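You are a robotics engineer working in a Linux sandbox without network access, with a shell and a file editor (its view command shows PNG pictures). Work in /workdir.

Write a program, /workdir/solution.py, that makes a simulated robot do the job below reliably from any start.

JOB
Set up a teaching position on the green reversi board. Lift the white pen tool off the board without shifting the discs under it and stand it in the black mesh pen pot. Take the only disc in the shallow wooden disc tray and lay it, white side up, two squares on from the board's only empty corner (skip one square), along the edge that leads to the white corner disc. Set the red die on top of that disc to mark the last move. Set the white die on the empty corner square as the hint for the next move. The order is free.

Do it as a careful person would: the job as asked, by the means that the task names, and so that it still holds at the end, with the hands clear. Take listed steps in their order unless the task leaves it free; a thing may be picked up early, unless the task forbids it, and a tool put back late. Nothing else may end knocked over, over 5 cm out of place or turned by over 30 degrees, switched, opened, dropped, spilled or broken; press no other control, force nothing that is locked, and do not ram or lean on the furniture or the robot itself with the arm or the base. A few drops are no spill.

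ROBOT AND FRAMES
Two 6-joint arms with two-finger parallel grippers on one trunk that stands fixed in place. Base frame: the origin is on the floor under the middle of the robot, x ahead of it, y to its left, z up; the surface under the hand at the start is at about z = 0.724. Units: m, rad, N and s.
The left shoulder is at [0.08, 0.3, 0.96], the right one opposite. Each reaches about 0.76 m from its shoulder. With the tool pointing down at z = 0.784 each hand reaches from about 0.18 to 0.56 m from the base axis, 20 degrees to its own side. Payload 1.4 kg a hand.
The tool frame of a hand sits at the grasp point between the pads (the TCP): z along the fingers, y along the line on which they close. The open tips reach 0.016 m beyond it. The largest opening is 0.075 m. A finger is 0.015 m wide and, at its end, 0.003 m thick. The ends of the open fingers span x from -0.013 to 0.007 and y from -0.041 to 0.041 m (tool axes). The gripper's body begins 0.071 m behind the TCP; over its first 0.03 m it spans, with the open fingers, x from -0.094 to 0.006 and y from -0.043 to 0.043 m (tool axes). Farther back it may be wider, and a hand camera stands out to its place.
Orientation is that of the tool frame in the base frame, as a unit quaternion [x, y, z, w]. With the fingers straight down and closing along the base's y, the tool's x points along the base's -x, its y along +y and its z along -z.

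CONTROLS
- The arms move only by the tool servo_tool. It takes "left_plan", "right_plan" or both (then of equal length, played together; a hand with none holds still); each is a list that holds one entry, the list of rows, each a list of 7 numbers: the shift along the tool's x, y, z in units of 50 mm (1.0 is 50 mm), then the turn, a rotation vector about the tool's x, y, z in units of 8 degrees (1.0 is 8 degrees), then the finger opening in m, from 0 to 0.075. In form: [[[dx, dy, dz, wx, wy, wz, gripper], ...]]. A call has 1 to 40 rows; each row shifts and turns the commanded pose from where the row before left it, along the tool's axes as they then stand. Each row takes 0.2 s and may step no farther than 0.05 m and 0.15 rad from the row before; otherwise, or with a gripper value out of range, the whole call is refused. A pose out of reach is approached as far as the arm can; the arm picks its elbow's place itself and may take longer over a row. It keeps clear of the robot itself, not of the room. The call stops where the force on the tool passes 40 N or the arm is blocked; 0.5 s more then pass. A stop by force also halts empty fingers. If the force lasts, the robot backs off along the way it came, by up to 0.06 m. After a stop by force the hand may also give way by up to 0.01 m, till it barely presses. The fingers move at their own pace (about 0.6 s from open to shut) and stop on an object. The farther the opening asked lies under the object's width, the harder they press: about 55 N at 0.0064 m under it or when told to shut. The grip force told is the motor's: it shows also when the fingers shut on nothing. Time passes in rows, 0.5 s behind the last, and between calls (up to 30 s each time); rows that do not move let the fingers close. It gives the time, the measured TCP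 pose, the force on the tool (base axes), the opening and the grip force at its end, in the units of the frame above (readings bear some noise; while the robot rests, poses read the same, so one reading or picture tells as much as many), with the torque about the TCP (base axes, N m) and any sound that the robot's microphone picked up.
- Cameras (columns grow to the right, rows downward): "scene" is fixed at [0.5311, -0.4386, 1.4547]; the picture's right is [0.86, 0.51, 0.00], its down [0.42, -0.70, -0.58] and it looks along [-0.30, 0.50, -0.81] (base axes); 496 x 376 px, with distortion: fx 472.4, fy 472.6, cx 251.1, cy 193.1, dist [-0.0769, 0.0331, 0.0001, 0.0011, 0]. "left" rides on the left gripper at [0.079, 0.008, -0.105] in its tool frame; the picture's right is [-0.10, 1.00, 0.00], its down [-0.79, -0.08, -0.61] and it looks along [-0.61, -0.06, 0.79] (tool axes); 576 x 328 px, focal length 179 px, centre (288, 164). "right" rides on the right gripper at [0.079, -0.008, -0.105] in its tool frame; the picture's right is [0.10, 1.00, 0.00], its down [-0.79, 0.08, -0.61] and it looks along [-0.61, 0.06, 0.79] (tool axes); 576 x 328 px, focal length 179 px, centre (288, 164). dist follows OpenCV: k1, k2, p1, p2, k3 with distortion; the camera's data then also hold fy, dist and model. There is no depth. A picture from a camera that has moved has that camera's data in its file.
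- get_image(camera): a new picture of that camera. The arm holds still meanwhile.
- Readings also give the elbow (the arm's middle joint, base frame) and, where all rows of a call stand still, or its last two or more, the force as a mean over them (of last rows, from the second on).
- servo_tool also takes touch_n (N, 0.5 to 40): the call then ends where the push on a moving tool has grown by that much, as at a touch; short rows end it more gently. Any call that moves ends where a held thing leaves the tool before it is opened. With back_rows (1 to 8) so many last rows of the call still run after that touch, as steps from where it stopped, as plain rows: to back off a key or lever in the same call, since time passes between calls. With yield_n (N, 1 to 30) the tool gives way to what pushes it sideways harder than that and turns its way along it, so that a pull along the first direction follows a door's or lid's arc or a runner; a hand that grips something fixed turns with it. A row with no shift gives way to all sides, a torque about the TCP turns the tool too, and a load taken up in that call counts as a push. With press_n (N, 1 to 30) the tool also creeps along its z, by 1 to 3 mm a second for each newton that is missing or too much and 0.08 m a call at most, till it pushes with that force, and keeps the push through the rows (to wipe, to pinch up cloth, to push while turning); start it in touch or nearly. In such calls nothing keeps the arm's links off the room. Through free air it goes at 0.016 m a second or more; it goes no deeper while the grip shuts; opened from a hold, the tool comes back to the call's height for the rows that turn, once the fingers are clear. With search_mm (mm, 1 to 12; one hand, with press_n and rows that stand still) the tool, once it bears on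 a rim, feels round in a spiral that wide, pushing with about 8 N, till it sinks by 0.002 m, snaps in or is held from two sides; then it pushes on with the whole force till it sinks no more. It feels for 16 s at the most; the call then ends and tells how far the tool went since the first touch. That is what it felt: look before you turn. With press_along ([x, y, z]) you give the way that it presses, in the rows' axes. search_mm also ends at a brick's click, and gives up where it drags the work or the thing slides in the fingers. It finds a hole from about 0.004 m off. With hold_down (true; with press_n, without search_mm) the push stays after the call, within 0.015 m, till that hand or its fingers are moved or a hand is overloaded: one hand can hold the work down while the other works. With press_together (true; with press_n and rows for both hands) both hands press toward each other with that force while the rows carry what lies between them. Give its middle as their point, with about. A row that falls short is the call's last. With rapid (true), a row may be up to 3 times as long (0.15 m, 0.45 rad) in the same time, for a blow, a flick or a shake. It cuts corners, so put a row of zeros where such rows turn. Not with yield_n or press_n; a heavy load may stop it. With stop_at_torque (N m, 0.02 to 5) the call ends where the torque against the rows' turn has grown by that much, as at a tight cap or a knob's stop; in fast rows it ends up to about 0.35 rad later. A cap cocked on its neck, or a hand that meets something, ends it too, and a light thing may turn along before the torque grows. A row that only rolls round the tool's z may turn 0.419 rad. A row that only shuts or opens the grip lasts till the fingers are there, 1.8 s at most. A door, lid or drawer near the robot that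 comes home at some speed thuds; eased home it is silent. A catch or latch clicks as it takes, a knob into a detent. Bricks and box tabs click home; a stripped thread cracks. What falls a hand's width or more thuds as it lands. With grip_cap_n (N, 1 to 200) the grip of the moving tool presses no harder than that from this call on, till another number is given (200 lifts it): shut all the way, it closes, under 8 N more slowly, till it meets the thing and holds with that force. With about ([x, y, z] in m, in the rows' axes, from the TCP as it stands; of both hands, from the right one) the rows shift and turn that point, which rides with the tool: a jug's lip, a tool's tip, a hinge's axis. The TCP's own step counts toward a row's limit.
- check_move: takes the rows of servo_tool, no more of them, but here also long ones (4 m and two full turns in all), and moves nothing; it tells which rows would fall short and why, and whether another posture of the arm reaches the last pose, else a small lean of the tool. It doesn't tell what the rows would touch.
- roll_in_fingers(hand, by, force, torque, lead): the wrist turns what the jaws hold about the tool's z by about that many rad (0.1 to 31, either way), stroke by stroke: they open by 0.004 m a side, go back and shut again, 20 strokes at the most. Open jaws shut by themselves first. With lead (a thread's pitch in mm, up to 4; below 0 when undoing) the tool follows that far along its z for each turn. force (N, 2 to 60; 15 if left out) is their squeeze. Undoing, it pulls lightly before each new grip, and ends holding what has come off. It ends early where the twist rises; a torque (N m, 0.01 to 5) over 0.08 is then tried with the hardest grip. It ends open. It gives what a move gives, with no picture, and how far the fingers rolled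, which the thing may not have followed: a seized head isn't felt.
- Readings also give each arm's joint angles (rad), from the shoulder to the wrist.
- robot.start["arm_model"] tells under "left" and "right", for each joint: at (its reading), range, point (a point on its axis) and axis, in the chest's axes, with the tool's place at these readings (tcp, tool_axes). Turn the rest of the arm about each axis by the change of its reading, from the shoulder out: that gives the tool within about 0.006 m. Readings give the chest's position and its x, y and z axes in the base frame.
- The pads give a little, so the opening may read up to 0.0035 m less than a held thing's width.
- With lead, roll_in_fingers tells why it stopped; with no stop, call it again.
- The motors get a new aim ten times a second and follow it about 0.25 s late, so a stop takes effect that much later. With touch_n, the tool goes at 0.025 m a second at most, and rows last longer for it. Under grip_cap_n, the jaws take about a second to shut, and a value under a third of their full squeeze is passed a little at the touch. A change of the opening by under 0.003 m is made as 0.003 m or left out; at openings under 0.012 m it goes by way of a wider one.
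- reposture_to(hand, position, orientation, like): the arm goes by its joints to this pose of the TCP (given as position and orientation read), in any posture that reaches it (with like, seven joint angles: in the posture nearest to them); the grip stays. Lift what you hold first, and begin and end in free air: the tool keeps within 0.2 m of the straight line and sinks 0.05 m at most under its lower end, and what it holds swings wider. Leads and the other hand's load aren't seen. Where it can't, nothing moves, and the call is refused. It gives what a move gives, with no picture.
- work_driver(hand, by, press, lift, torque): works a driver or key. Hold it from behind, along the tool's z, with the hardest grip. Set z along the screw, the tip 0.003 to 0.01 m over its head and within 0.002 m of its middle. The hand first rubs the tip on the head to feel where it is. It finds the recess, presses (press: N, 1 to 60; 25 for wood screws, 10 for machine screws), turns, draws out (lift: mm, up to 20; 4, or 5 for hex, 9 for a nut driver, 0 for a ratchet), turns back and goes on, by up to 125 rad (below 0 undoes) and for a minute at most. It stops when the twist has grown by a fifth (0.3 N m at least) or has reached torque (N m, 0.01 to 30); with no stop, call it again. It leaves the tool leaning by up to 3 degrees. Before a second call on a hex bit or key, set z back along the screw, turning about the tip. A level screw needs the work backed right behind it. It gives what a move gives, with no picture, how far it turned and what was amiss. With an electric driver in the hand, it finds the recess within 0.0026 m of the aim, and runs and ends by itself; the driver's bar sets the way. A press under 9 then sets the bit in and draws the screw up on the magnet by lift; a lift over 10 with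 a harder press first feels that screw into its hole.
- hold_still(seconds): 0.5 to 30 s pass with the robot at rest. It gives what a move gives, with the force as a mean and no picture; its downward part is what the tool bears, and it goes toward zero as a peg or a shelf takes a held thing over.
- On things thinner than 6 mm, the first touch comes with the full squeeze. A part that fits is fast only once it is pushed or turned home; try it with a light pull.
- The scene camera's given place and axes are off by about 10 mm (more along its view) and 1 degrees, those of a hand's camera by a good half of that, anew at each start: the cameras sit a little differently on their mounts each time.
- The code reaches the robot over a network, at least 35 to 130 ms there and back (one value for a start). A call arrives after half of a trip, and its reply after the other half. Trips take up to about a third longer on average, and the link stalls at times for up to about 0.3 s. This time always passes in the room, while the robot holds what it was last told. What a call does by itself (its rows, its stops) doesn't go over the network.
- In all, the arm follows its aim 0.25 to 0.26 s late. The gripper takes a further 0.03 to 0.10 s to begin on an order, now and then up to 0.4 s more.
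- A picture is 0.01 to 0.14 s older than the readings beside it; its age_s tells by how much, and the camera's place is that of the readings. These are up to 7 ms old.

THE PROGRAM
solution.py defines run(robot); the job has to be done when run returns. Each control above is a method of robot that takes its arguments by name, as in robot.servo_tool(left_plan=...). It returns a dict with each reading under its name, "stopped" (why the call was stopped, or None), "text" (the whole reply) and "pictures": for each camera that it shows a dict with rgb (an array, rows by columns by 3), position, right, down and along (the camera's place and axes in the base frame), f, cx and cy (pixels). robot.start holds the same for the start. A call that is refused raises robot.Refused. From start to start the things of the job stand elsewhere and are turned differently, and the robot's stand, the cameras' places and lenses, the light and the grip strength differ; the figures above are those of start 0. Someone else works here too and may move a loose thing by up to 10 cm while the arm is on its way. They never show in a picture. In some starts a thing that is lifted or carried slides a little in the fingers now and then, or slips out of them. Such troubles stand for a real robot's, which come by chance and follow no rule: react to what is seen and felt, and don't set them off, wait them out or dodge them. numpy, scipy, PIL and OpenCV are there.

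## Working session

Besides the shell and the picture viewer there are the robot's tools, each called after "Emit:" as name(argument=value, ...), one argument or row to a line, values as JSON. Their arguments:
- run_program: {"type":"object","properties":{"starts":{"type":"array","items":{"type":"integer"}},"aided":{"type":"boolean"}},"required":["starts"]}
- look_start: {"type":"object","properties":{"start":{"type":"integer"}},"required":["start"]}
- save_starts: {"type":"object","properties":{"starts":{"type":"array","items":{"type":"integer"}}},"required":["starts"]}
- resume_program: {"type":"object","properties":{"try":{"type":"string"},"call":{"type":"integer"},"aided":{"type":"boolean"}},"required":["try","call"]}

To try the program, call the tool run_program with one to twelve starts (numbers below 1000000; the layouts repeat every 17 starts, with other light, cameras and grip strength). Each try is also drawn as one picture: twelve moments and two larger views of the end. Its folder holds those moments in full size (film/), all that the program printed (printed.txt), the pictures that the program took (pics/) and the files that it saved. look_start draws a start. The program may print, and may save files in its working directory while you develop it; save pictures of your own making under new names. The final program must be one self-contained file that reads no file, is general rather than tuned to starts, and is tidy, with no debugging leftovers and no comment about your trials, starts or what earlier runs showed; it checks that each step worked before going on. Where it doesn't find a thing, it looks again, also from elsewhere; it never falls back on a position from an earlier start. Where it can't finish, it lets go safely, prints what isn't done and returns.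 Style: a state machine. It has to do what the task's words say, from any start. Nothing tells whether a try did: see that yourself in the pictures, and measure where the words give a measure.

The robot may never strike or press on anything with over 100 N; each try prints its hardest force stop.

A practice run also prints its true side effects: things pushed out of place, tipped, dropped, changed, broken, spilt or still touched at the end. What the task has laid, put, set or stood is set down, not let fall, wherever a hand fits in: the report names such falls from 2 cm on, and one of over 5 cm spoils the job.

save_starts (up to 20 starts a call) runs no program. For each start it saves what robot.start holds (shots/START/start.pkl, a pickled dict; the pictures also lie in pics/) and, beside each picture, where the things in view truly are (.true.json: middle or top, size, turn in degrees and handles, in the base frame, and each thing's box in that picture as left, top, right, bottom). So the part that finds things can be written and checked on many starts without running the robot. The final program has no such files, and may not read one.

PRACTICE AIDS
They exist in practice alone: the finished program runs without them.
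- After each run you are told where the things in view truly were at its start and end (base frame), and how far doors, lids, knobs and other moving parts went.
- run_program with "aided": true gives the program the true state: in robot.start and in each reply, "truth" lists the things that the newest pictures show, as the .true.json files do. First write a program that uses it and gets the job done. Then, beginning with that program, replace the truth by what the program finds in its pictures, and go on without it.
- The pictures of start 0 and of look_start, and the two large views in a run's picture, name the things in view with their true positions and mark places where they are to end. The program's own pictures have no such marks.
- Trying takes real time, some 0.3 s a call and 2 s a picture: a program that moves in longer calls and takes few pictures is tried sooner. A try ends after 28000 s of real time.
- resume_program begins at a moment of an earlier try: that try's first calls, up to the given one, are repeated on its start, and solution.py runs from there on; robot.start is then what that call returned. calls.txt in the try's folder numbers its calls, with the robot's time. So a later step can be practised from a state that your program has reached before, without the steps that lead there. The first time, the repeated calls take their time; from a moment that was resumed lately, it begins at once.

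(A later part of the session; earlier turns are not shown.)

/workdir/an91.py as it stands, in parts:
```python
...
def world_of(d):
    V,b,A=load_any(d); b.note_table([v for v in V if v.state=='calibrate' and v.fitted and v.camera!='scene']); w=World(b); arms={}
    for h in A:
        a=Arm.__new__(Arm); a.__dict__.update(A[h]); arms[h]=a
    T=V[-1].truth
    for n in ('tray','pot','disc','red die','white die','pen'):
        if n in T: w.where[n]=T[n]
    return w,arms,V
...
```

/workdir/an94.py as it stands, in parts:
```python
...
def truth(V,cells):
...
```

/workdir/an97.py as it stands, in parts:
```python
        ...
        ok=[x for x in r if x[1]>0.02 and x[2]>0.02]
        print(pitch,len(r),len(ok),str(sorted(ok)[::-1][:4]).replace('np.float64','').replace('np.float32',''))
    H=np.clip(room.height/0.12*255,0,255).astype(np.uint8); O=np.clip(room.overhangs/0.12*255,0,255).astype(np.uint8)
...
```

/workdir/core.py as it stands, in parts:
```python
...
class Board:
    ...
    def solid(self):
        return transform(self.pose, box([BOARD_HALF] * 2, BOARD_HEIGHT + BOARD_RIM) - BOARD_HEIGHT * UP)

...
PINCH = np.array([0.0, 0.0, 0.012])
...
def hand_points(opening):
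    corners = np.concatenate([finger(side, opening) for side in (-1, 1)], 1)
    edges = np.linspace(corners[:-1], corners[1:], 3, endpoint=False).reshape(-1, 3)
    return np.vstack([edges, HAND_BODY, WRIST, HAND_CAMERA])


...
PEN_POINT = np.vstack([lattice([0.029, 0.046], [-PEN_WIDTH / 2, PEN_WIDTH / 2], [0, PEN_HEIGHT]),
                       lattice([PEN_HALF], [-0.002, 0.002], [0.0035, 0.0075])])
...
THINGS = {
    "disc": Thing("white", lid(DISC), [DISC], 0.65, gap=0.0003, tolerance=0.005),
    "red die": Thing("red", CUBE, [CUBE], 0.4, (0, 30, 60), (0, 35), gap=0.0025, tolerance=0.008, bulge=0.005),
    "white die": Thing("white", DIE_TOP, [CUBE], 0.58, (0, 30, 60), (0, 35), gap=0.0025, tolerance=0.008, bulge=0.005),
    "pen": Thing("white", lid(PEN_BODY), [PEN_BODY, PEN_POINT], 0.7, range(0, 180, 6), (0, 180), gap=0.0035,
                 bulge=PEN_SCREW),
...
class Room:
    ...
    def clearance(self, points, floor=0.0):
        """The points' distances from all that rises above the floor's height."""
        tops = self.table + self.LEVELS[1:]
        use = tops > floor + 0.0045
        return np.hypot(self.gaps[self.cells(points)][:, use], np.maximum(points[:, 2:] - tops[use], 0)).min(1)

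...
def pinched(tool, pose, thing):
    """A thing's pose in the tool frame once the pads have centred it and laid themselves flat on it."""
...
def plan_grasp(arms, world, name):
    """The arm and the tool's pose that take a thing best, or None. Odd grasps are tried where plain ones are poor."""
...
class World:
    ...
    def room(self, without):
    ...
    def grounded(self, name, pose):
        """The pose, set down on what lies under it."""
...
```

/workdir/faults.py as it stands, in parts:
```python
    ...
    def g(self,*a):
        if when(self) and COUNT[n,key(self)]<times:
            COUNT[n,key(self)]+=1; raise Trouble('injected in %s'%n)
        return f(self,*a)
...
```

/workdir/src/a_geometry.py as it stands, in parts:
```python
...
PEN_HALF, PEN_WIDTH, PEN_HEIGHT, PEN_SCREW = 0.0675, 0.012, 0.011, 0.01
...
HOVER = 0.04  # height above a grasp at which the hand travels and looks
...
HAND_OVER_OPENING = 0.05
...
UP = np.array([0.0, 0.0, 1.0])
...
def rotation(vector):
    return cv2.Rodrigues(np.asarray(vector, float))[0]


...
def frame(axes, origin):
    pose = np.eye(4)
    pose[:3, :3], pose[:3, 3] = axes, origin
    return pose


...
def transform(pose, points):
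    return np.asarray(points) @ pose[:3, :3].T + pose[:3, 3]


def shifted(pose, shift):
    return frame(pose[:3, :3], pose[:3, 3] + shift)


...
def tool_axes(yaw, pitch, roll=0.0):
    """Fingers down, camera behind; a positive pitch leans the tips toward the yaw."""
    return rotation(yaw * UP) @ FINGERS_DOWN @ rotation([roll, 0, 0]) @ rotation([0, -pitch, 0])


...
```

Emit:
run_program(
  starts=[2129,2130,2131,2132,2133,2134,2135,2136,2137,2138],
  aided=true,
)

```text
start 2129: the program ran to its end; ended at 1021 s after 527 calls; force stops 0; side effects: none; picture: runs/043_start2129/film.png
truly, at the start (base frame, m): pen tool middle [0.469, -0.161, 0.76], turned -90.0 degrees; pen pot top [0.53, 0.34, 0.728], turned -90.0 degrees; reversi disc middle [0.44, 0.2, 0.733], turned -90.0 degrees; board square a six top [0.507, 0.007, 0.748], turned -90.0 degrees; dice middle [0.566, 0.094, 0.732], turned -126.0 degrees; dice middle [0.551, 0.148, 0.732], turned 61.0 degrees; board square a eight top [0.423, 0.007, 0.748], turned -90.0 degrees; reversi disc middle [0.422, -0.079, 0.751], turned 78.0 degrees; reversi disc middle [0.421, -0.118, 0.751], turned -171.0 degrees; reversi disc middle [0.463, -0.077, 0.751], turned -70.0 degrees; reversi disc middle [0.465, -0.033, 0.751], turned 179.0 degrees; reversi disc middle [0.424, -0.16, 0.751], turned -60.0 degrees; reversi disc middle [0.464, -0.12, 0.751], turned 41.0 degrees; reversi disc middle [0.465, -0.159, 0.751], turned 115.0 degrees; reversi disc middle [0.421, -0.203, 0.751], turned -23.0 degrees; reversi disc middle [0.507, -0.076, 0.751], turned 142.0 degrees
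truly, at the end (base frame, m): pen tool middle [0.528, 0.343, 0.785], turned -34.0 degrees; pen pot top [0.53, 0.34, 0.728], turned -90.0 degrees; reversi disc middle [0.505, 0.005, 0.751], turned -144.0 degrees; board square a six top [0.507, 0.007, 0.748], turned -90.0 degrees; dice middle [0.509, 0.003, 0.762], turned -169.0 degrees; dice middle [0.426, 0.012, 0.756], turned -32.0 degrees; board square a eight top [0.423, 0.007, 0.748], turned -90.0 degrees; reversi disc middle [0.425, -0.289, 0.751], turned 88.0 degrees; reversi disc middle [0.423, -0.244, 0.751], turned 51.0 degrees; reversi disc middle [0.466, -0.29, 0.751], turned -77.0 degrees; pencil middle [0.545, 0.351, 0.802], turned -92.0 degrees; reversi disc middle [0.421, -0.203, 0.751], turned -23.0 degrees; reversi disc middle [0.463, -0.248, 0.751], turned 15.0 degrees; pen pot middle [0.53, 0.34, 0.773], turned -90.0 degrees; reversi disc middle [0.51, -0.287, 0.751], turned -114.0 degrees; reversi disc middle [0.468, -0.203, 0.751], turned -135.0 degrees
: [-4, -9], 11: [0, -9], 9: [0, -8]}
strays 1 [(12, [-4, -10]), (9, [-1, -7]), (11, [-1, -7]), (13, [-2, 5])] true {13: [-2, 6], 14: [4, 1], 12: [-4, -9], 11: [0, -9], 9: [0, -8]}
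strays 8 [(9, [0, -8]), (11, [-1, -7]), (13, [-2, 6])] true {13: [-2, 6], 14: [4, 1], 11: [0, -9], 9: [0, -8]}
strays 1 [(9, [0, -8]), (11, [0, -7]), (13, [-2, 4]), (27, [2, -4]), (40, [4, -1]), (14, [4, 1])] true {13: [-2, 6], 14: [4, 1], 11: [0, -9], 9: [0, -8]}
strays 8 [(11, [-1, -7]), (13, [-2, 6])] true {13: [-2, 6], 14: [4, 1], 11: [0, -9]}
strays 1 [(11, [-1, -8]), (38, [-3, 7]), (13, [-1, 6]), (37, [3, -3]), (29, [-3, 3]), (49, [-4, -1]), (14, [4, 1])] true {13: [-2, 6], 14: [4, 1], 11: [0, -9]}
strays 8 [(13, [-2, 6])] true {13: [-2, 6], 14: [4, 1]}
strays 1 [(45, [-3, 7]), (54, [6, 4]), (13, [-2, 6]), (40, [-4, 1])] true {13: [-2, 6], 14: [4, 1]}
strays 8 [] true {14: [4, 1]}
The position is set up.

discs 28 largest shift 4.1 mm
shifts {14: [4, 1, 0]}

start 2130: the program ran to its end; ended at 454 s after 237 calls; force stops 0; side effects: none; picture: runs/043_start2130/film.png
truly, at the start (base frame, m): pen tool middle [0.469, -0.211, 0.76], turned -90.0 degrees; pen pot top [0.53, 0.29, 0.728], turned -90.0 degrees; reversi disc middle [0.44, 0.15, 0.733], turned -90.0 degrees; board square a six top [0.507, -0.043, 0.748], turned -90.0 degrees; dice middle [0.421, 0.031, 0.732], turned -73.0 degrees; dice middle [0.521, 0.155, 0.732], turned 110.0 degrees; board square a eight top [0.423, -0.043, 0.748], turned -90.0 degrees; disc tray middle [0.44, 0.15, 0.733], turned -90.0 degrees; pencil middle [0.547, 0.29, 0.801], turned -90.0 degrees; pen pot middle [0.53, 0.29, 0.773], turned -90.0 degrees; reversi disc middle [0.425, -0.339, 0.751], turned 88.0 degrees; reversi disc middle [0.423, -0.294, 0.751], turned 51.0 degrees; reversi disc middle [0.466, -0.34, 0.751], turned -77.0 degrees; reversi disc middle [0.421, -0.253, 0.751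], turned -23.0 degrees; reversi disc middle [0.465, -0.297, 0.751], turned 14.0 degrees; reversi disc middle [0.51, -0.337, 0.751], turned -114.0 degrees
truly, at the end (base frame, m): pen tool middle [0.526, 0.302, 0.786], turned 7.0 degrees; pen pot top [0.53, 0.29, 0.728], turned -90.0 degrees; reversi disc middle [0.507, -0.044, 0.751], turned -145.0 degrees; board square a six top [0.507, -0.043, 0.748], turned -90.0 degrees; dice middle [0.504, -0.043, 0.762], turned -35.0 degrees; dice middle [0.423, -0.042, 0.756], turned 29.0 degrees; board square a eight top [0.423, -0.043, 0.748], turned -90.0 degrees; reversi disc middle [0.425, -0.339, 0.751], turned 88.0 degrees; reversi disc middle [0.423, -0.294, 0.751], turned 51.0 degrees; reversi disc middle [0.466, -0.34, 0.751], turned -77.0 degrees; reversi disc middle [0.421, -0.253, 0.751], turned -23.0 degrees; reversi disc middle [0.465, -0.297, 0.751], turned 14.0 degrees; reversi disc middle [0.424, -0.211, 0.751], turned -60.0 degrees; reversi disc middle [0.51, -0.337, 0.751], turned -114.0 degrees; reversi disc middle [0.467, -0.251, 0.751], turned -134.0 degrees; reversi disc middle [0.507, -0.295, 0.751], turned -97.0 degrees
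pen dropped in row 10
Trouble: injected drop.
strays 8 [] true {}
The position is set up.

discs 25 largest shift 2.2 mm
shifts {}

start 2131: the program ran to its end; ended at 546 s after 276 calls; force stops 0; side effects: drawer dice tipped; picture: runs/043_start2131/film.png
truly, at the start (base frame, m): pen tool middle [0.369, -0.211, 0.76], turned -90.0 degrees; pen pot top [0.43, 0.29, 0.728], turned -90.0 degrees; reversi disc middle [0.34, 0.15, 0.733], turned -90.0 degrees; board square a six top [0.407, -0.043, 0.748], turned -90.0 degrees; dice middle [0.443, 0.162, 0.732], turned -69.0 degrees; dice middle [0.486, 0.134, 0.732], turned 9.0 degrees; board square a eight top [0.323, -0.043, 0.748], turned -90.0 degrees; pencil middle [0.447, 0.29, 0.801], turned -90.0 degrees; reversi disc middle [0.363, -0.127, 0.751], turned -70.0 degrees; reversi disc middle [0.407, -0.126, 0.751], turned 142.0 degrees; reversi disc middle [0.365, -0.083, 0.751], turned 179.0 degrees; reversi disc middle [0.364, -0.17, 0.751], turned 41.0 degrees; reversi disc middle [0.322, -0.129, 0.751], turned 78.0 degrees; reversi disc middle [0.411, -0.168, 0.751], turned -144.0 degrees; pen pot middle [0.43, 0.29, 0.773], turned -90.0 degrees; reversi disc middle [0.321, -0.168, 0.751], turned -171.0 degrees
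truly, at the end (base frame, m): pen tool middle [0.437, 0.287, 0.785], turned -156.0 degrees; pen pot top [0.43, 0.29, 0.728], turned -90.0 degrees; reversi disc middle [0.408, -0.043, 0.751], turned -155.0 degrees; board square a six top [0.407, -0.043, 0.748], turned -90.0 degrees; dice middle [0.406, -0.044, 0.762], turned -137.0 degrees; dice middle [0.323, -0.041, 0.756], turned -114.0 degrees; board square a eight top [0.323, -0.043, 0.748], turned -90.0 degrees; reversi disc middle [0.325, -0.339, 0.751], turned 88.0 degrees; reversi disc middle [0.323, -0.294, 0.751], turned 51.0 degrees; reversi disc middle [0.366, -0.34, 0.751], turned -77.0 degrees; pencil middle [0.441, 0.306, 0.802], turned -77.0 degrees; reversi disc middle [0.365, -0.297, 0.751], turned 14.0 degrees; reversi disc middle [0.321, -0.253, 0.751], turned -23.0 degrees; reversi disc middle [0.41, -0.337, 0.751], turned -114.0 degrees; reversi disc middle [0.367, -0.251, 0.751], turned -134.0 degrees; reversi disc middle [0.407, -0.295, 0.751], turned -97.0 degrees
pen dropped in row 11
Trouble: injected drop.
strays 8 [(57, [-4, -1])] true {}
strays 1 [(41, [39, 0])] true {}
The position is set up.

discs 42 largest shift 1.0 mm
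shifts {}

start 2132: the program ran to its end; ended at 545 s after 285 calls; force stops 0; side effects: none; picture: runs/043_start2132/film.png
truly, at the start (base frame, m): pen tool middle [0.419, -0.261, 0.76], turned -90.0 degrees; pen pot top [0.48, 0.24, 0.728], turned -90.0 degrees; reversi disc middle [0.39, 0.1, 0.733], turned -90.0 degrees; board square a six top [0.457, -0.093, 0.748], turned -90.0 degrees; dice middle [0.384, -0.006, 0.732], turned -67.0 degrees; dice middle [0.477, -0.018, 0.732], turned -12.0 degrees; board square a eight top [0.373, -0.093, 0.748], turned -90.0 degrees; disc tray middle [0.39, 0.1, 0.733], turned -90.0 degrees; pencil middle [0.497, 0.24, 0.801], turned -90.0 degrees; pen pot middle [0.48, 0.24, 0.773], turned -90.0 degrees; reversi disc middle [0.372, -0.179, 0.751], turned 78.0 degrees; reversi disc middle [0.371, -0.218, 0.751], turned -171.0 degrees; reversi disc middle [0.415, -0.133, 0.751], turned 179.0 degrees; reversi disc middle [0.413, -0.177, 0.751], turned -70.0 degrees; reversi disc middle [0.414, -0.22, 0.751], turned 41.0 degrees; reversi disc middle [0.374, -0.26, 0.751], turned -60.0 degrees
truly, at the end (base frame, m): pen tool middle [0.474, 0.23, 0.786], turned -22.0 degrees; pen pot top [0.48, 0.24, 0.728], turned -90.0 degrees; reversi disc middle [0.457, -0.093, 0.751], turned -44.0 degrees; board square a six top [0.457, -0.093, 0.748], turned -90.0 degrees; dice middle [0.453, -0.093, 0.762], turned -154.0 degrees; dice middle [0.371, -0.093, 0.756], turned -59.0 degrees; board square a eight top [0.373, -0.093, 0.748], turned -90.0 degrees; reversi disc middle [0.373, -0.344, 0.751], turned 51.0 degrees; reversi disc middle [0.375, -0.389, 0.751], turned 88.0 degrees; reversi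 disc middle [0.371, -0.303, 0.751], turned -23.0 degrees; reversi disc middle [0.374, -0.26, 0.751], turned -60.0 degrees; reversi disc middle [0.415, -0.347, 0.751], turned 14.0 degrees; reversi disc middle [0.416, -0.39, 0.751], turned -77.0 degrees; reversi disc middle [0.417, -0.301, 0.751], turned -134.0 degrees; reversi disc middle [0.371, -0.218, 0.751], turned -171.0 degrees; reversi disc middle [0.415, -0.259, 0.751], turned 115.0 degrees
pen dropped in row 4
Trouble: injected drop.
strays 8 [(14, [7, 10])] true {14: [7, 9], 30: [4, 0]}
strays 1 [(14, [6, 9]), (36, [-5, -6]), (43, [-6, -5]), (40, [-5, 0])] true {14: [7, 9], 30: [4, 0]}
strays 8 [(14, [3, 3])] true {14: [3, 2], 30: [4, 0]}
strays 1 [(37, [-6, -5]), (46, [3, 3]), (54, [3, 3])] true {14: [3, 2], 30: [4, 0]}
The position is set up.

discs 30 largest shift 4.0 mm
shifts {14: [3, 2, 0], 30: [4, 0, 0]}

start 2133: the program ran to its end; ended at 482 s after 259 calls; force stops 0; side effects: none; picture: runs/043_start2133/film.png
truly, at the start (base frame, m): pen tool middle [0.419, -0.211, 0.76], turned -90.0 degrees; pen pot top [0.48, 0.29, 0.728], turned -90.0 degrees; reversi disc middle [0.39, 0.15, 0.733], turned -90.0 degrees; board square a six top [0.457, -0.043, 0.748], turned -90.0 degrees; dice middle [0.559, 0.058, 0.732], turned 116.0 degrees; dice middle [0.511, 0.206, 0.732], turned -166.0 degrees; board square a eight top [0.373, -0.043, 0.748], turned -90.0 degrees; reversi disc middle [0.372, -0.129, 0.751], turned 78.0 degrees; reversi disc middle [0.415, -0.083, 0.751], turned 179.0 degrees; reversi disc middle [0.371, -0.168, 0.751], turned -171.0 degrees; reversi disc middle [0.413, -0.127, 0.751], turned -70.0 degrees; reversi disc middle [0.414, -0.17, 0.751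], turned 41.0 degrees; reversi disc middle [0.374, -0.21, 0.751], turned -60.0 degrees; reversi disc middle [0.457, -0.126, 0.751], turned 142.0 degrees; reversi disc middle [0.415, -0.209, 0.751], turned 115.0 degrees; reversi disc middle [0.461, -0.168, 0.751], turned -144.0 degrees
truly, at the end (base frame, m): pen tool middle [0.48, 0.285, 0.785], turned 45.0 degrees; pen pot top [0.48, 0.29, 0.728], turned -90.0 degrees; reversi disc middle [0.457, -0.043, 0.751], turned -150.0 degrees; board square a six top [0.457, -0.043, 0.748], turned -90.0 degrees; dice middle [0.456, -0.043, 0.762], turned 141.0 degrees; dice middle [0.372, -0.042, 0.756], turned 134.0 degrees; board square a eight top [0.373, -0.043, 0.748], turned -90.0 degrees; reversi disc middle [0.375, -0.339, 0.751], turned 88.0 degrees; reversi disc middle [0.373, -0.294, 0.751], turned 51.0 degrees; reversi disc middle [0.416, -0.34, 0.751], turned -77.0 degrees; reversi disc middle [0.371, -0.253, 0.751], turned -23.0 degrees; reversi disc middle [0.415, -0.297, 0.751], turned 14.0 degrees; reversi disc middle [0.374, -0.21, 0.751], turned -60.0 degrees; reversi disc middle [0.417, -0.251, 0.751], turned -134.0 degrees; reversi disc middle [0.46, -0.337, 0.751], turned -114.0 degrees; reversi disc middle [0.457, -0.295, 0.751], turned -97.0 degrees
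pen dropped in row 2
Trouble: injected drop.
Trouble: stopped in row 6 (right hand): the held thing left the tool; the commanded pose is now the measured one.
strays 8 [] true {}
The position is set up.

discs 30 largest shift 1.0 mm
shifts {}

start 2134: the program ran to its end; ended at 564 s after 284 calls; force stops 0; side effects: none; picture: runs/043_start2134/film.png
truly, at the start (base frame, m): pen tool middle [0.369, -0.211, 0.76], turned -90.0 degrees; pen pot top [0.43, 0.29, 0.728], turned -90.0 degrees; reversi disc middle [0.34, 0.15, 0.733], turned -90.0 degrees; board square a six top [0.407, -0.043, 0.748], turned -90.0 degrees; dice middle [0.49, 0.048, 0.732], turned -94.0 degrees; dice middle [0.424, 0.053, 0.732], turned -132.0 degrees; board square a eight top [0.323, -0.043, 0.748], turned -90.0 degrees; pencil middle [0.447, 0.29, 0.801], turned -90.0 degrees; pen pot middle [0.43, 0.29, 0.773], turned -90.0 degrees; reversi disc middle [0.322, -0.129, 0.751], turned 78.0 degrees; reversi disc middle [0.321, -0.168, 0.751], turned -171.0 degrees; reversi disc middle [0.363, -0.127, 0.751], turned -70.0 degrees; reversi disc middle [0.364, -0.17, 0.751], turned 41.0 degrees; reversi disc middle [0.324, -0.21, 0.751], turned -60.0 degrees; reversi disc middle [0.365, -0.083, 0.751], turned 179.0 degrees; reversi disc middle [0.365, -0.209, 0.751], turned 115.0 degrees
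truly, at the end (base frame, m): pen tool middle [0.436, 0.296, 0.787], turned 146.0 degrees; pen pot top [0.43, 0.29, 0.728], turned -90.0 degrees; reversi disc middle [0.407, -0.044, 0.751], turned -155.0 degrees; board square a six top [0.407, -0.043, 0.748], turned -90.0 degrees; dice middle [0.408, -0.044, 0.762], turned -47.0 degrees; dice middle [0.323, -0.043, 0.756], turned 176.0 degrees; board square a eight top [0.323, -0.043, 0.748], turned -90.0 degrees; reversi disc middle [0.325, -0.339, 0.751], turned 88.0 degrees; reversi disc middle [0.323, -0.294, 0.751], turned 51.0 degrees; reversi disc middle [0.321, -0.253, 0.751], turned -23.0 degrees; reversi disc middle [0.366, -0.34, 0.751], turned -77.0 degrees; reversi disc middle [0.365, -0.297, 0.751], turned 14.0 degrees; reversi disc middle [0.324, -0.21, 0.751], turned -60.0 degrees; reversi disc middle [0.367, -0.251, 0.751], turned -134.0 degrees; reversi disc middle [0.41, -0.337, 0.751], turned -114.0 degrees; reversi disc middle [0.407, -0.295, 0.751], turned -97.0 degrees
pen dropped in row 4
Trouble: injected drop.
strays 8 [(14, [8, -9])] true {14: [9, -9]}
strays 1 [(3, [42, 1]), (14, [8, -10]), (24, [4, 4]), (54, [2, 4])] true {14: [9, -9]}
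strays 8 [] true {14: [3, -2]}
The position is set up.

discs 29 largest shift 3.6 mm
shifts {14: [3, -2, 0]}

start 2135: the program ran to its end; ended at 703 s after 370 calls; force stops 0; side effects: disc c6 tipped; disc c6 was pushed out of place; picture: runs/043_start2135/film.png
truly, at the start (base frame, m): pen tool middle [0.419, -0.211, 0.76], turned -90.0 degrees; pen pot top [0.48, 0.29, 0.728], turned -90.0 degrees; reversi disc middle [0.39, 0.15, 0.733], turned -90.0 degrees; board square a six top [0.457, -0.043, 0.748], turned -90.0 degrees; dice middle [0.523, 0.18, 0.732], turned -104.0 degrees; dice middle [0.511, 0.22, 0.732], turned -159.0 degrees; board square a eight top [0.373, -0.043, 0.748], turned -90.0 degrees; reversi disc middle [0.372, -0.129, 0.751], turned 78.0 degrees; pencil middle [0.497, 0.29, 0.801], turned -90.0 degrees; disc tray middle [0.39, 0.15, 0.733], turned -90.0 degrees; reversi disc middle [0.415, -0.083, 0.751], turned 179.0 degrees; reversi disc middle [0.371, -0.168, 0.751], turned -171.0 degrees; reversi disc middle [0.413, -0.127, 0.751], turned -70.0 degrees; pen pot middle [0.48, 0.29, 0.773], turned -90.0 degrees; reversi disc middle [0.414, -0.17, 0.751], turned 41.0 degrees; reversi disc middle [0.374, -0.21, 0.751], turned -60.0 degrees
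truly, at the end (base frame, m): pen tool middle [0.481, 0.296, 0.785], turned -40.0 degrees; pen pot top [0.48, 0.29, 0.728], turned -90.0 degrees; reversi disc middle [0.459, -0.043, 0.751], turned -36.0 degrees; board square a six top [0.457, -0.043, 0.748], turned -90.0 degrees; dice middle [0.459, -0.043, 0.762], turned -130.0 degrees; dice middle [0.373, -0.043, 0.756], turned 134.0 degrees; board square a eight top [0.373, -0.043, 0.748], turned -90.0 degrees; reversi disc middle [0.375, -0.339, 0.751], turned 88.0 degrees; reversi disc middle [0.373, -0.294, 0.751], turned 51.0 degrees; reversi disc middle [0.416, -0.34, 0.751], turned -77.0 degrees; reversi disc middle [0.371, -0.253, 0.751], turned -23.0 degrees; reversi disc middle [0.415, -0.297, 0.751], turned 14.0 degrees; pencil middle [0.495, 0.305, 0.803], turned -88.0 degrees; reversi disc middle [0.46, -0.337, 0.751], turned -114.0 degrees; reversi disc middle [0.417, -0.251, 0.751], turned -134.0 degrees; reversi disc middle [0.374, -0.21, 0.751], turned -60.0 degrees
 [-4, 1]), (21, [4, -1])] true {5: [-4, 3], 4: [-3, 0], 12: [-9, 6], 21: [3, -2]}
strays 8 [(14, [-39, 7]), (5, [-4, 2]), (21, [4, -2])] true {5: [-4, 3], 4: [-3, 0], 21: [3, -2]}
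strays 1 [(14, [-41, 6]), (30, [-4, 9]), (49, [-6, 2]), (5, [-5, 1]), (42, [-4, 2]), (58, [-4, 1])] true {5: [-4, 3], 4: [-3, 0], 21: [3, -2]}
strays 1 [(14, [-3, -46]), (37, [-5, 6]), (5, [-4, 1])] true {5: [-4, 3], 4: [-3, 0], 21: [3, -2]}
strays 8 [(14, [-39, 7]), (21, [4, -2])] true {4: [-3, 0], 21: [3, -2]}
strays 1 [(14, [-40, 6]), (9, [6, 8]), (30, [-3, 6]), (21, [4, -2]), (49, [-4, 1]), (43, [4, -1])] true {4: [-3, 0], 21: [3, -2]}
strays 1 [(3, [40, 41]), (4, [42, -1]), (14, [-39, 6]), (10, [39, -2]), (21, [4, -2])] true {4: [-3, 0], 21: [3, -2]}
strays 8 [(14, [-40, 7])] true {4: [-3, 0]}
strays 1 [(14, [-39, 5]), (30, [-2, 8]), (43, [5, -3]), (49, [-4, -1])] true {4: [-3, 0]}
The position is set up.

discs 28 largest shift 3.0 mm
shifts {4: [-3, 0, 0]}

start 2136: the program ran to its end; ended at 456 s after 239 calls; force stops 0; side effects: none; picture: runs/043_start2136/film.png
truly, at the start (base frame, m): pen tool middle [0.369, -0.211, 0.76], turned -90.0 degrees; pen pot top [0.43, 0.29, 0.728], turned -90.0 degrees; reversi disc middle [0.34, 0.15, 0.733], turned -90.0 degrees; board square a six top [0.407, -0.043, 0.748], turned -90.0 degrees; dice middle [0.46, 0.186, 0.732], turned 8.0 degrees; dice middle [0.492, 0.029, 0.732], turned -72.0 degrees; board square a eight top [0.323, -0.043, 0.748], turned -90.0 degrees; reversi disc middle [0.365, -0.083, 0.751], turned 179.0 degrees; reversi disc middle [0.322, -0.129, 0.751], turned 78.0 degrees; reversi disc middle [0.363, -0.126, 0.751], turned -70.0 degrees; reversi disc middle [0.321, -0.168, 0.751], turned -171.0 degrees; reversi disc middle [0.407, -0.126, 0.751], turned 142.0 degrees; reversi disc middle [0.364, -0.17, 0.751], turned 41.0 degrees; reversi disc middle [0.411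, -0.168, 0.751], turned -144.0 degrees; reversi disc middle [0.452, -0.085, 0.751], turned -80.0 degrees; reversi disc middle [0.324, -0.21, 0.751], turned -60.0 degrees
truly, at the end (base frame, m): pen tool middle [0.431, 0.296, 0.788], turned 165.0 degrees; pen pot top [0.43, 0.29, 0.728], turned -90.0 degrees; reversi disc middle [0.409, -0.043, 0.751], turned -157.0 degrees; board square a six top [0.407, -0.043, 0.748], turned -90.0 degrees; dice middle [0.406, -0.044, 0.762], turned -45.0 degrees; dice middle [0.314, -0.044, 0.756], turned -143.0 degrees; board square a eight top [0.323, -0.043, 0.748], turned -90.0 degrees; reversi disc middle [0.325, -0.339, 0.751], turned 88.0 degrees; reversi disc middle [0.323, -0.294, 0.751], turned 51.0 degrees; reversi disc middle [0.366, -0.34, 0.751], turned -77.0 degrees; reversi disc middle [0.365, -0.297, 0.751], turned 14.0 degrees; reversi disc middle [0.321, -0.253, 0.751], turned -23.0 degrees; reversi disc middle [0.41, -0.337, 0.751], turned -114.0 degrees; reversi disc middle [0.367, -0.251, 0.751], turned -134.0 degrees; reversi disc middle [0.407, -0.295, 0.751], turned -97.0 degrees; pencil middle [0.445, 0.282, 0.8], turned -102.0 degrees
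Trouble: the red die isn't where it was.
pen dropped in row 8
Trouble: injected drop.
strays 8 [] true {}
The position is set up.

discs 31 largest shift 1.4 mm
shifts {}

start 2137: the program ran to its end; ended at 590 s after 310 calls; force stops 0; side effects: none; picture: runs/043_start2137/film.png
truly, at the start (base frame, m): pen tool middle [0.469, -0.211, 0.76], turned -90.0 degrees; pen pot top [0.53, 0.29, 0.728], turned -90.0 degrees; reversi disc middle [0.44, 0.15, 0.733], turned -90.0 degrees; board square a six top [0.507, -0.043, 0.748], turned -90.0 degrees; dice middle [0.578, 0.157, 0.732], turned -69.0 degrees; dice middle [0.527, 0.032, 0.732], turned -105.0 degrees; board square a eight top [0.423, -0.043, 0.748], turned -90.0 degrees; reversi disc middle [0.425, -0.339, 0.751], turned 88.0 degrees; reversi disc middle [0.466, -0.34, 0.751], turned -77.0 degrees; disc tray middle [0.44, 0.15, 0.733], turned -90.0 degrees; reversi disc middle [0.423, -0.294, 0.751], turned 51.0 degrees; reversi disc middle [0.51, -0.337, 0.751], turned -114.0 degrees; pencil middle [0.547, 0.29, 0.801], turned -90.0 degrees; reversi disc middle [0.465, -0.297, 0.751], turned 14.0 degrees; pen pot middle [0.53, 0.29, 0.773], turned -90.0 degrees; reversi disc middle [0.421, -0.253, 0.751], turned -23.0 degrees
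truly, at the end (base frame, m): pen tool middle [0.515, 0.291, 0.79], turned -129.0 degrees; pen pot top [0.529, 0.295, 0.728], turned -90.0 degrees; reversi disc middle [0.51, -0.041, 0.751], turned -41.0 degrees; board square a six top [0.507, -0.043, 0.748], turned -90.0 degrees; dice middle [0.511, -0.043, 0.762], turned -128.0 degrees; dice middle [0.423, -0.045, 0.756], turned 167.0 degrees; board square a eight top [0.423, -0.043, 0.748], turned -90.0 degrees; reversi disc middle [0.425, -0.339, 0.751], turned 88.0 degrees; reversi disc middle [0.423, -0.294, 0.751], turned 51.0 degrees; reversi disc middle [0.421, -0.253, 0.751], turned -23.0 degrees; reversi disc middle [0.466, -0.34, 0.751], turned -77.0 degrees; reversi disc middle [0.465, -0.297, 0.751], turned 14.0 degrees; reversi disc middle [0.424, -0.21, 0.751], turned -60.0 degrees; reversi disc middle [0.467, -0.251, 0.751], turned -134.0 degrees; reversi disc middle [0.51, -0.337, 0.751], turned -114.0 degrees; reversi disc middle [0.507, -0.295, 0.751], turned -97.0 degrees
Trouble: the board isn't where it was.
pen dropped in row 6
Trouble: injected drop.
strays 8 [(14, [-7, 1])] true {14: [-7, 0]}
strays 1 [(14, [-7, 0]), (43, [5, -2]), (38, [3, 3])] true {14: [-7, 0]}
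strays 8 [] true {}
The position is set up.

discs 26 largest shift 2.8 mm
shifts {}

start 2138: the program ran to its end; ended at 555 s after 285 calls; force stops 0; side effects: none; picture: runs/043_start2138/film.png
truly, at the start (base frame, m): pen tool middle [0.469, -0.261, 0.76], turned -90.0 degrees; pen pot top [0.53, 0.24, 0.728], turned -90.0 degrees; reversi disc middle [0.44, 0.1, 0.733], turned -90.0 degrees; board square a six top [0.507, -0.093, 0.748], turned -90.0 degrees; dice middle [0.572, 0.087, 0.732], turned 50.0 degrees; dice middle [0.522, 0.156, 0.732], turned -110.0 degrees; board square a eight top [0.423, -0.093, 0.748], turned -90.0 degrees; reversi disc middle [0.422, -0.179, 0.751], turned 78.0 degrees; reversi disc middle [0.421, -0.218, 0.751], turned -171.0 degrees; reversi disc middle [0.463, -0.177, 0.751], turned -70.0 degrees; reversi disc middle [0.465, -0.133, 0.751], turned 179.0 degrees; reversi disc middle [0.424, -0.26, 0.751], turned -60.0 degrees; reversi disc middle [0.464, -0.22, 0.751], turned 41.0 degrees; reversi disc middle [0.465, -0.259, 0.751], turned 115.0 degrees; reversi disc middle [0.507, -0.176, 0.751], turned 142.0 degrees; reversi disc middle [0.421, -0.303, 0.751], turned -23.0 degrees
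truly, at the end (base frame, m): pen tool middle [0.525, 0.23, 0.786], turned -20.0 degrees; pen pot top [0.53, 0.24, 0.728], turned -90.0 degrees; reversi disc middle [0.51, -0.091, 0.751], turned -26.0 degrees; board square a six top [0.507, -0.093, 0.748], turned -90.0 degrees; dice middle [0.51, -0.091, 0.762], turned 50.0 degrees; dice middle [0.42, -0.094, 0.756], turned -97.0 degrees; board square a eight top [0.423, -0.093, 0.748], turned -90.0 degrees; reversi disc middle [0.425, -0.389, 0.751], turned 88.0 degrees; reversi disc middle [0.423, -0.344, 0.751], turned 51.0 degrees; reversi disc middle [0.421, -0.303, 0.751], turned -23.0 degrees; reversi disc middle [0.466, -0.39, 0.751], turned -77.0 degrees; reversi disc middle [0.424, -0.26, 0.751], turned -60.0 degrees; reversi disc middle [0.465, -0.347, 0.751], turned 14.0 degrees; reversi disc middle [0.467, -0.301, 0.751], turned -134.0 degrees; reversi disc middle [0.421, -0.218, 0.751], turned -171.0 degrees; reversi disc middle [0.462, -0.259, 0.751], turned 114.0 degrees
truly, parts that move: tablet power key slides from 0 (shut) to 1 (open) mm: -0 at the start, -0 to -0 on the way, -0 at the end
Trouble: the white die isn't where it was.
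pen dropped in row 6
Trouble: injected drop.
strays 8 [(14, [-4, -2])] true {14: [-4, -2], 11: [-3, 0]}
strays 1 [(38, [-5, 7]), (14, [-4, -2]), (18, [4, 2])] true {14: [-4, -2], 11: [-3, 0]}
strays 8 [(57, [-4, -1])] true {11: [-3, 0]}
The position is set up.

discs 26 largest shift 3.0 mm
shifts {11: [-3, 0, 0]}
```

```bash
cd /workdir && for d in runs/042_*; do echo $d; grep -A4 "^== hand_over" $d/trace.txt | grep right | head -2 | cut -c1-120; done; cat > an103.py <<'EOF'
from an91 import *
def job(d):
    w,arms,V=world_of(d)
    for a in arms.values(): a.joints=a.home.copy()
    first=[v for v in V if 'pen' in v.truth][0].truth['pen']
    w.where['pen']=p=w.grounded('pen',first); g=plan_grasp(arms,w,'pen'); ih=pinched(g[1],p,THINGS['pen']); del w.where['pen']
    giver,taker=arms['right'],arms['left']; room=w.room('pen'); hand=hand_points(HAND_OVER_OPENING); grasps=[]
    for quarter in range(4):
        axes = rotation([quarter * np.pi / 2, 0, 0]) @ rotation([0, np.pi / 2 - 0.4, 0])
        grasps.append(frame(axes, [0.02 - PEN_HALF, 0, PEN_HEIGHT / 2] - axes @ PINCH))
    edge=w.board.solid()[:,0].min(); s='%s board %s'%(d[-4:],(w.board.solid()[:,:2].min(0)[0]*1e3).round(),)+' side %.0f'%(w.board.solid()[:,1].max()*1e3)
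    for y in (-0.03,0.05,0.09,0.13,0.17):
        O=[]
        for x,height,yaw,pitch in itertools.product((0.34,0.38,0.42,0.46),(0.13,0.16),(0.8,1.2,1.57),(1.3,1.55)):
            offer = frame(tool_axes(yaw, pitch), [x, y, w.board.table + height])
            clear = room.clearance(transform(offer, np.vstack([hand, transform(ih, PEN_POINT)]))).min()
            ease = giver.ease(offer) if clear > 0.02 else -1
            if ease<0.05: continue
            for grasp in grasps:
                take = offer @ ih @ grasp
                gap = cdist(transform(offer, hand), transform(take, hand)).min()
                both = min(ease, taker.ease(take), taker.ease(shifted(take, 0.06 * UP))) if gap > 0.02 else -1
                if both > 0.05:
                    low=frame(g[1][:3,:3],[x,y,g[1][2,3]+HOVER])
                    O.append((round(2 * min(both, 0.4) + 10 * min(gap, 0.04) + 4 * min(x - edge, 0.1) - take[2, 2] - 2 * height,2),x,height,yaw,pitch,round(giver.ease(low),2)))
        s+='\n   y %.2f %s'%(y,str(max(O) if O else None).replace('np.float64',''))
    return s
with Pool(2) as p:
    for r in p.imap(job,sorted(glob.glob('runs/042_*'))+['runs/043_start2138']): print(r,flush=True)
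EOF
python3 an103.py
```

```text
runs/042_start2123
   [200] t344 right 18 rows to [422.7  46.2 860. ] err [ 0.7 -2.7 -2.1] F [-3.5 -2.5  1.6] open 11.9
   [201] t345 right 1 rows to [419.6  50.8 862. ] err [-0.3  0.9  0.6] F [-2.7 -1.9  2. ] open 11.9
runs/042_start2124
   [215] t387 right 18 rows to [423.4  47.4 883.9] err [ 1.3 -0.1  0.6] F [-2.6 -2.4  1.2] open 12.0
   [216] t388 right 1 rows to [420.5  50.3 884.3] err [0.4 0.2 1.4] F [-1.5 -1.2  2.1] open 12.0
runs/042_start2125
   [205] t366 right 18 rows to [424.4  46.4 847.3] err [ 1.  -1.6 -3.5] F [-2.3 -1.6  2.5] open 11.9
   [206] t367 right 1 rows to [419.9  52.3 849.1] err [ 0.1  2.4 -0.8] F [ 1.3  0.9 -1.8] open 11.9
runs/042_start2126
   [208] t372 right 18 rows to [421.6  47.5 852.8] err [ 0.  -1.9 -2.6] F [-2.7 -2.5  1.3] open 11.8
   [209] t373 right 1 rows to [419.9  49.7 856.4] err [ 0.2 -0.2  1.8] F [-1.8 -1.6  1.7] open 11.8
runs/042_start2127
   [205] t353 right 20 rows to [422.8  47.3 861.3] err [ 1.1 -1.1 -1.7] F [-2.2 -2.1  0.8] open 12.0
   [206] t354 right 1 rows to [421.2  49.6 862.7] err [ 1.3 -0.4  0. ] F [-0.7 -0.8  2.3] open 12.0
runs/042_start2128
   [202] t346 right 19 rows to [422.3 -33.  855.2] err [ 0.1 -0.6 -1.8] F [-2.5 -2.1  1.9] open 11.9
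   [203] t348 right 1 rows to [421.1 -28.9 858.2] err [1.  1.1 1.2] F [-0.1 -0.1  1.4] open 11.9
2123 board 319.0 side 56
   y -0.03 ((2.11), 0.42, 0.13, 1.57, 1.3, (0.23))
   y 0.05 ((2.16), 0.42, 0.13, 1.57, 1.3, -1.0)
   y 0.09 ((2.16), 0.46, 0.13, 1.57, 1.3, -1.0)
   y 0.13 ((2.16), 0.42, 0.13, 1.2, 1.3, -1.0)
   y 0.17 ((2.16), 0.42, 0.13, 1.57, 1.3, -1.0)
2124 board 312.0 side -38
   y -0.03 ((2.03), 0.42, 0.13, 1.57, 1.3, (0.3))
   y 0.05 ((2.1), 0.42, 0.16, 1.57, 1.3, -1.0)
   y 0.09 ((2.16), 0.46, 0.13, 1.57, 1.3, -1.0)
   y 0.13 ((2.16), 0.46, 0.13, 1.57, 1.3, -1.0)
   y 0.17 ((2.16), 0.42, 0.13, 1.57, 1.3, -1.0)
2125 board 282.0 side 46
   y -0.03 ((2.15), 0.38, 0.13, 1.57, 1.3, (0.33))
   y 0.05 ((2.16), 0.42, 0.13, 1.57, 1.3, -1.0)
   y 0.09 ((2.16), 0.46, 0.13, 1.57, 1.3, -1.0)
   y 0.13 ((2.15), 0.38, 0.13, 1.2, 1.3, -1.0)
   y 0.17 ((2.16), 0.42, 0.13, 1.57, 1.3, -1.0)
2126 board 320.0 side 16
   y -0.03 ((2.05), 0.42, 0.13, 1.57, 1.3, (0.27))
   y 0.05 ((2.15), 0.42, 0.13, 1.57, 1.3, -1.0)
   y 0.09 ((2.09), 0.42, 0.16, 1.57, 1.3, -1.0)
   y 0.13 ((2.16), 0.46, 0.13, 1.57, 1.3, -1.0)
   y 0.17 ((2.15), 0.42, 0.13, 1.57, 1.3, -1.0)
2127 board 286.0 side 11
   y -0.03 ((2.15), 0.42, 0.13, 1.57, 1.3, (0.32))
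   y 0.05 ((2.16), 0.46, 0.13, 1.57, 1.3, -1.0)
   y 0.09 ((2.13), 0.38, 0.13, 1.2, 1.3, (0.1))
   y 0.13 ((2.16), 0.46, 0.13, 1.57, 1.3, -1.0)
   y 0.17 ((2.21), 0.46, 0.13, 1.57, 1.55, -1.0)
2128 board 369.0 side -6
   y -0.03 ((1.85), 0.42, 0.13, 1.57, 1.3, (0.28))
   y 0.05 ((1.85), 0.42, 0.16, 1.57, 1.3, (-0.0))
   y 0.09 ((2.04), 0.46, 0.13, 1.57, 1.3, -1.0)
   y 0.13 ((2.07), 0.46, 0.13, 1.57, 1.3, -1.0)
   y 0.17 ((2.05), 0.46, 0.13, 1.57, 1.3, -1.0)
2138 board 381.0 side -48
   y -0.03 ((1.87), 0.46, 0.13, 1.57, 1.3, (0.17))
   y 0.05 ((2.04), 0.46, 0.13, 1.57, 1.3, -1.0)
   y 0.09 ((2.07), 0.46, 0.13, 1.57, 1.3, -1.0)
   y 0.13 ((2.07), 0.46, 0.13, 1.57, 1.3, -1.0)
   y 0.17 ((2.02), 0.46, 0.13, 1.57, 1.3, -1.0)
```

```bash
cd /workdir && for r in 011_start115 012_start0 016_start127 028_start1054 031_start2006 031_start2014 032_start2021 011_start100 023_start139 023_start145 026_start1027 027_start1051 028_start1052 032_start2019 033_start2106 038_start2116 043_start2133; do echo $r $(grep -h "largest\|^shifts" runs/$r/printed.txt); done; for r in 033 038 043; do for d in runs/${r}_*; do echo $d $(grep -h "dropped in" $d/trace.txt) $(grep -m1 "^strays" $d/trace.txt | sed 's/.*true//' | cut -c1-110) $(grep -h "^shifts" $d/printed.txt| cut -c1-60); done; done; python3 - <<'EOF'
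import cv2,glob
f=sorted(glob.glob('/workdir/runs/043_start2135/film/*')); print(f)
EOF
```

```text
011_start115
012_start0
016_start127
028_start1054 discs 34 largest shift 14.1 mm
031_start2006 discs 33 largest shift 11.2 mm
031_start2014 discs 29 largest shift 15.3 mm
032_start2021 discs 28 largest shift 7.0 mm shifts {12: [3, -1, 0], 5: [-3, 3, 0], 13: [7, 0, 0]}
011_start100
023_start139
023_start145
026_start1027 discs 31 largest shift 0.0 mm
027_start1051 discs 28 largest shift 0.0 mm
028_start1052 discs 30 largest shift 1.0 mm
032_start2019 discs 25 largest shift 0.0 mm shifts {}
033_start2106 discs 29 largest shift 5.0 mm shifts {12: [0, -3, 0], 13: [-4, 0, 0], 14: [-3, 1, 0], 21: [5, 0, 0], 29: [3, 0, 0]}
038_start2116 discs 39 largest shift 3.2 mm shifts {35: [-3, 1, 0]}
043_start2133 discs 30 largest shift 1.0 mm shifts {}
runs/033_start2101 pen dropped in row 11 shifts {}
runs/033_start2102 pen dropped in row 7 {5: [-3, -1], 12: [-5, -7], 21: [11, -9], 11: [0, -8], 29: [6, 0]} shifts {5: [-3, -1, 0], 12: [-1, -3, 0], 21: [6, -4, 0], 11:
runs/033_start2103 pen dropped in row 2 {12: [4, -1]} shifts {12: [4, -1, 0]}
runs/033_start2104 pen dropped in row 10 {14: [-4, -10], 13: [0, -9]} shifts {14: [2, -3, 0], 13: [4, -6, 0]}
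runs/033_start2105 pen dropped in row 5 {21: [11, -8], 20: [0, -5], 29: [8, 0]} shifts {21: [4, -3, 0], 20: [0, -5, 0], 29: [6, 0, 0], 37: [
runs/033_start2106 pen dropped in row 6 {12: [0, -3], 13: [-4, 0], 14: [-8, 0], 21: [7, -5], 29: [3, 0]} shifts {12: [0, -3, 0], 13: [-4, 0, 0], 14: [-3, 1, 0], 21:
runs/033_start2107 pen dropped in row 6 {14: [-5, 2]} shifts {}
runs/033_start2108 pen dropped in row 7 {14: [-2, 4]} shifts {14: [-2, 4, 0]}
runs/033_start2109 pen dropped in row 11 {13: [0, -5]} shifts {13: [2, -4, 0]}
runs/033_start2110 pen dropped in row 4 {14: [-3, 1]} shifts {}
runs/033_start2111 pen dropped in row 11 shifts {}
runs/033_start2112 pen dropped in row 3 {} shifts {}
runs/038_start2113 pen dropped in row 4 shifts {}
runs/038_start2114 pen dropped in row 8 {14: [-1, 5], 13: [3, -2], 21: [3, 0]} shifts {14: [-1, 5, 0], 13: [3, -2, 0], 21: [3, 0, 0]}
runs/038_start2115 pen dropped in row 3 {} shifts {}
runs/038_start2116 pen dropped in row 2 {19: [8, 3]} shifts {35: [-3, 1, 0]}
runs/038_start2117 pen dropped in row 2 {} shifts {}
runs/038_start2118 pen dropped in row 6 {5: [-6, 1], 14: [3, 9], 11: [1, -9], 9: [0, -4], 10: [1, -12]} shifts {9: [0, -3, 0]}
runs/038_start2119 pen dropped in row 11 shifts {}
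runs/038_start2120 pen dropped in row 10 {14: [-1, -10], 13: [-1, -11]} shifts {}
runs/038_start2121 pen dropped in row 6 {} shifts {}
runs/038_start2122 pen dropped in row 9 {} shifts {}
runs/043_start2129 pen dropped in row 8 {13: [-2, 6], 14: [0, 10], 12: [-4, -9], 11: [0, -9], 9: [0, -8], 10: [2, -13]} shifts {14: [4, 1, 0]}
runs/043_start2130 pen dropped in row 10 {} shifts {}
runs/043_start2131 pen dropped in row 11 {} shifts {}
runs/043_start2132 pen dropped in row 4 {14: [7, 9], 30: [4, 0]} shifts {14: [3, 2, 0], 30: [4, 0, 0]}
runs/043_start2133 pen dropped in row 2 {} shifts {}
runs/043_start2134 pen dropped in row 4 {14: [9, -9]} shifts {14: [3, -2, 0]}
runs/043_start2135 pen dropped in row 5 {5: [-4, 3], 4: [-3, 0], 12: [-9, 6], 21: [3, -2]} shifts {4: [-3, 0, 0]}
runs/043_start2136 pen dropped in row 8 {} shifts {}
runs/043_start2137 pen dropped in row 6 {14: [-7, 0]} shifts {}
runs/043_start2138 pen dropped in row 6 {14: [-4, -2], 11: [-3, 0]} shifts {11: [-3, 0, 0]}
['/workdir/runs/043_start2135/film/00_0s.png', '/workdir/runs/043_start2135/film/01_34s.png', '/workdir/runs/043_start2135/film/02_74s.png', '/workdir/runs/043_start2135/film/03_119s.png', '/workdir/runs/043_start2135/film/04_158s.png', '/workdir/runs/043_start2135/film/05_225s.png', '/workdir/runs/043_start2135/film/06_271s.png', '/workdir/runs/043_start2135/film/07_354s.png', '/workdir/runs/043_start2135/film/08_444s.png', '/workdir/runs/043_start2135/film/09_533s.png', '/workdir/runs/043_start2135/film/10_622s.png', '/workdir/runs/043_start2135/film/11_703s.png']
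```

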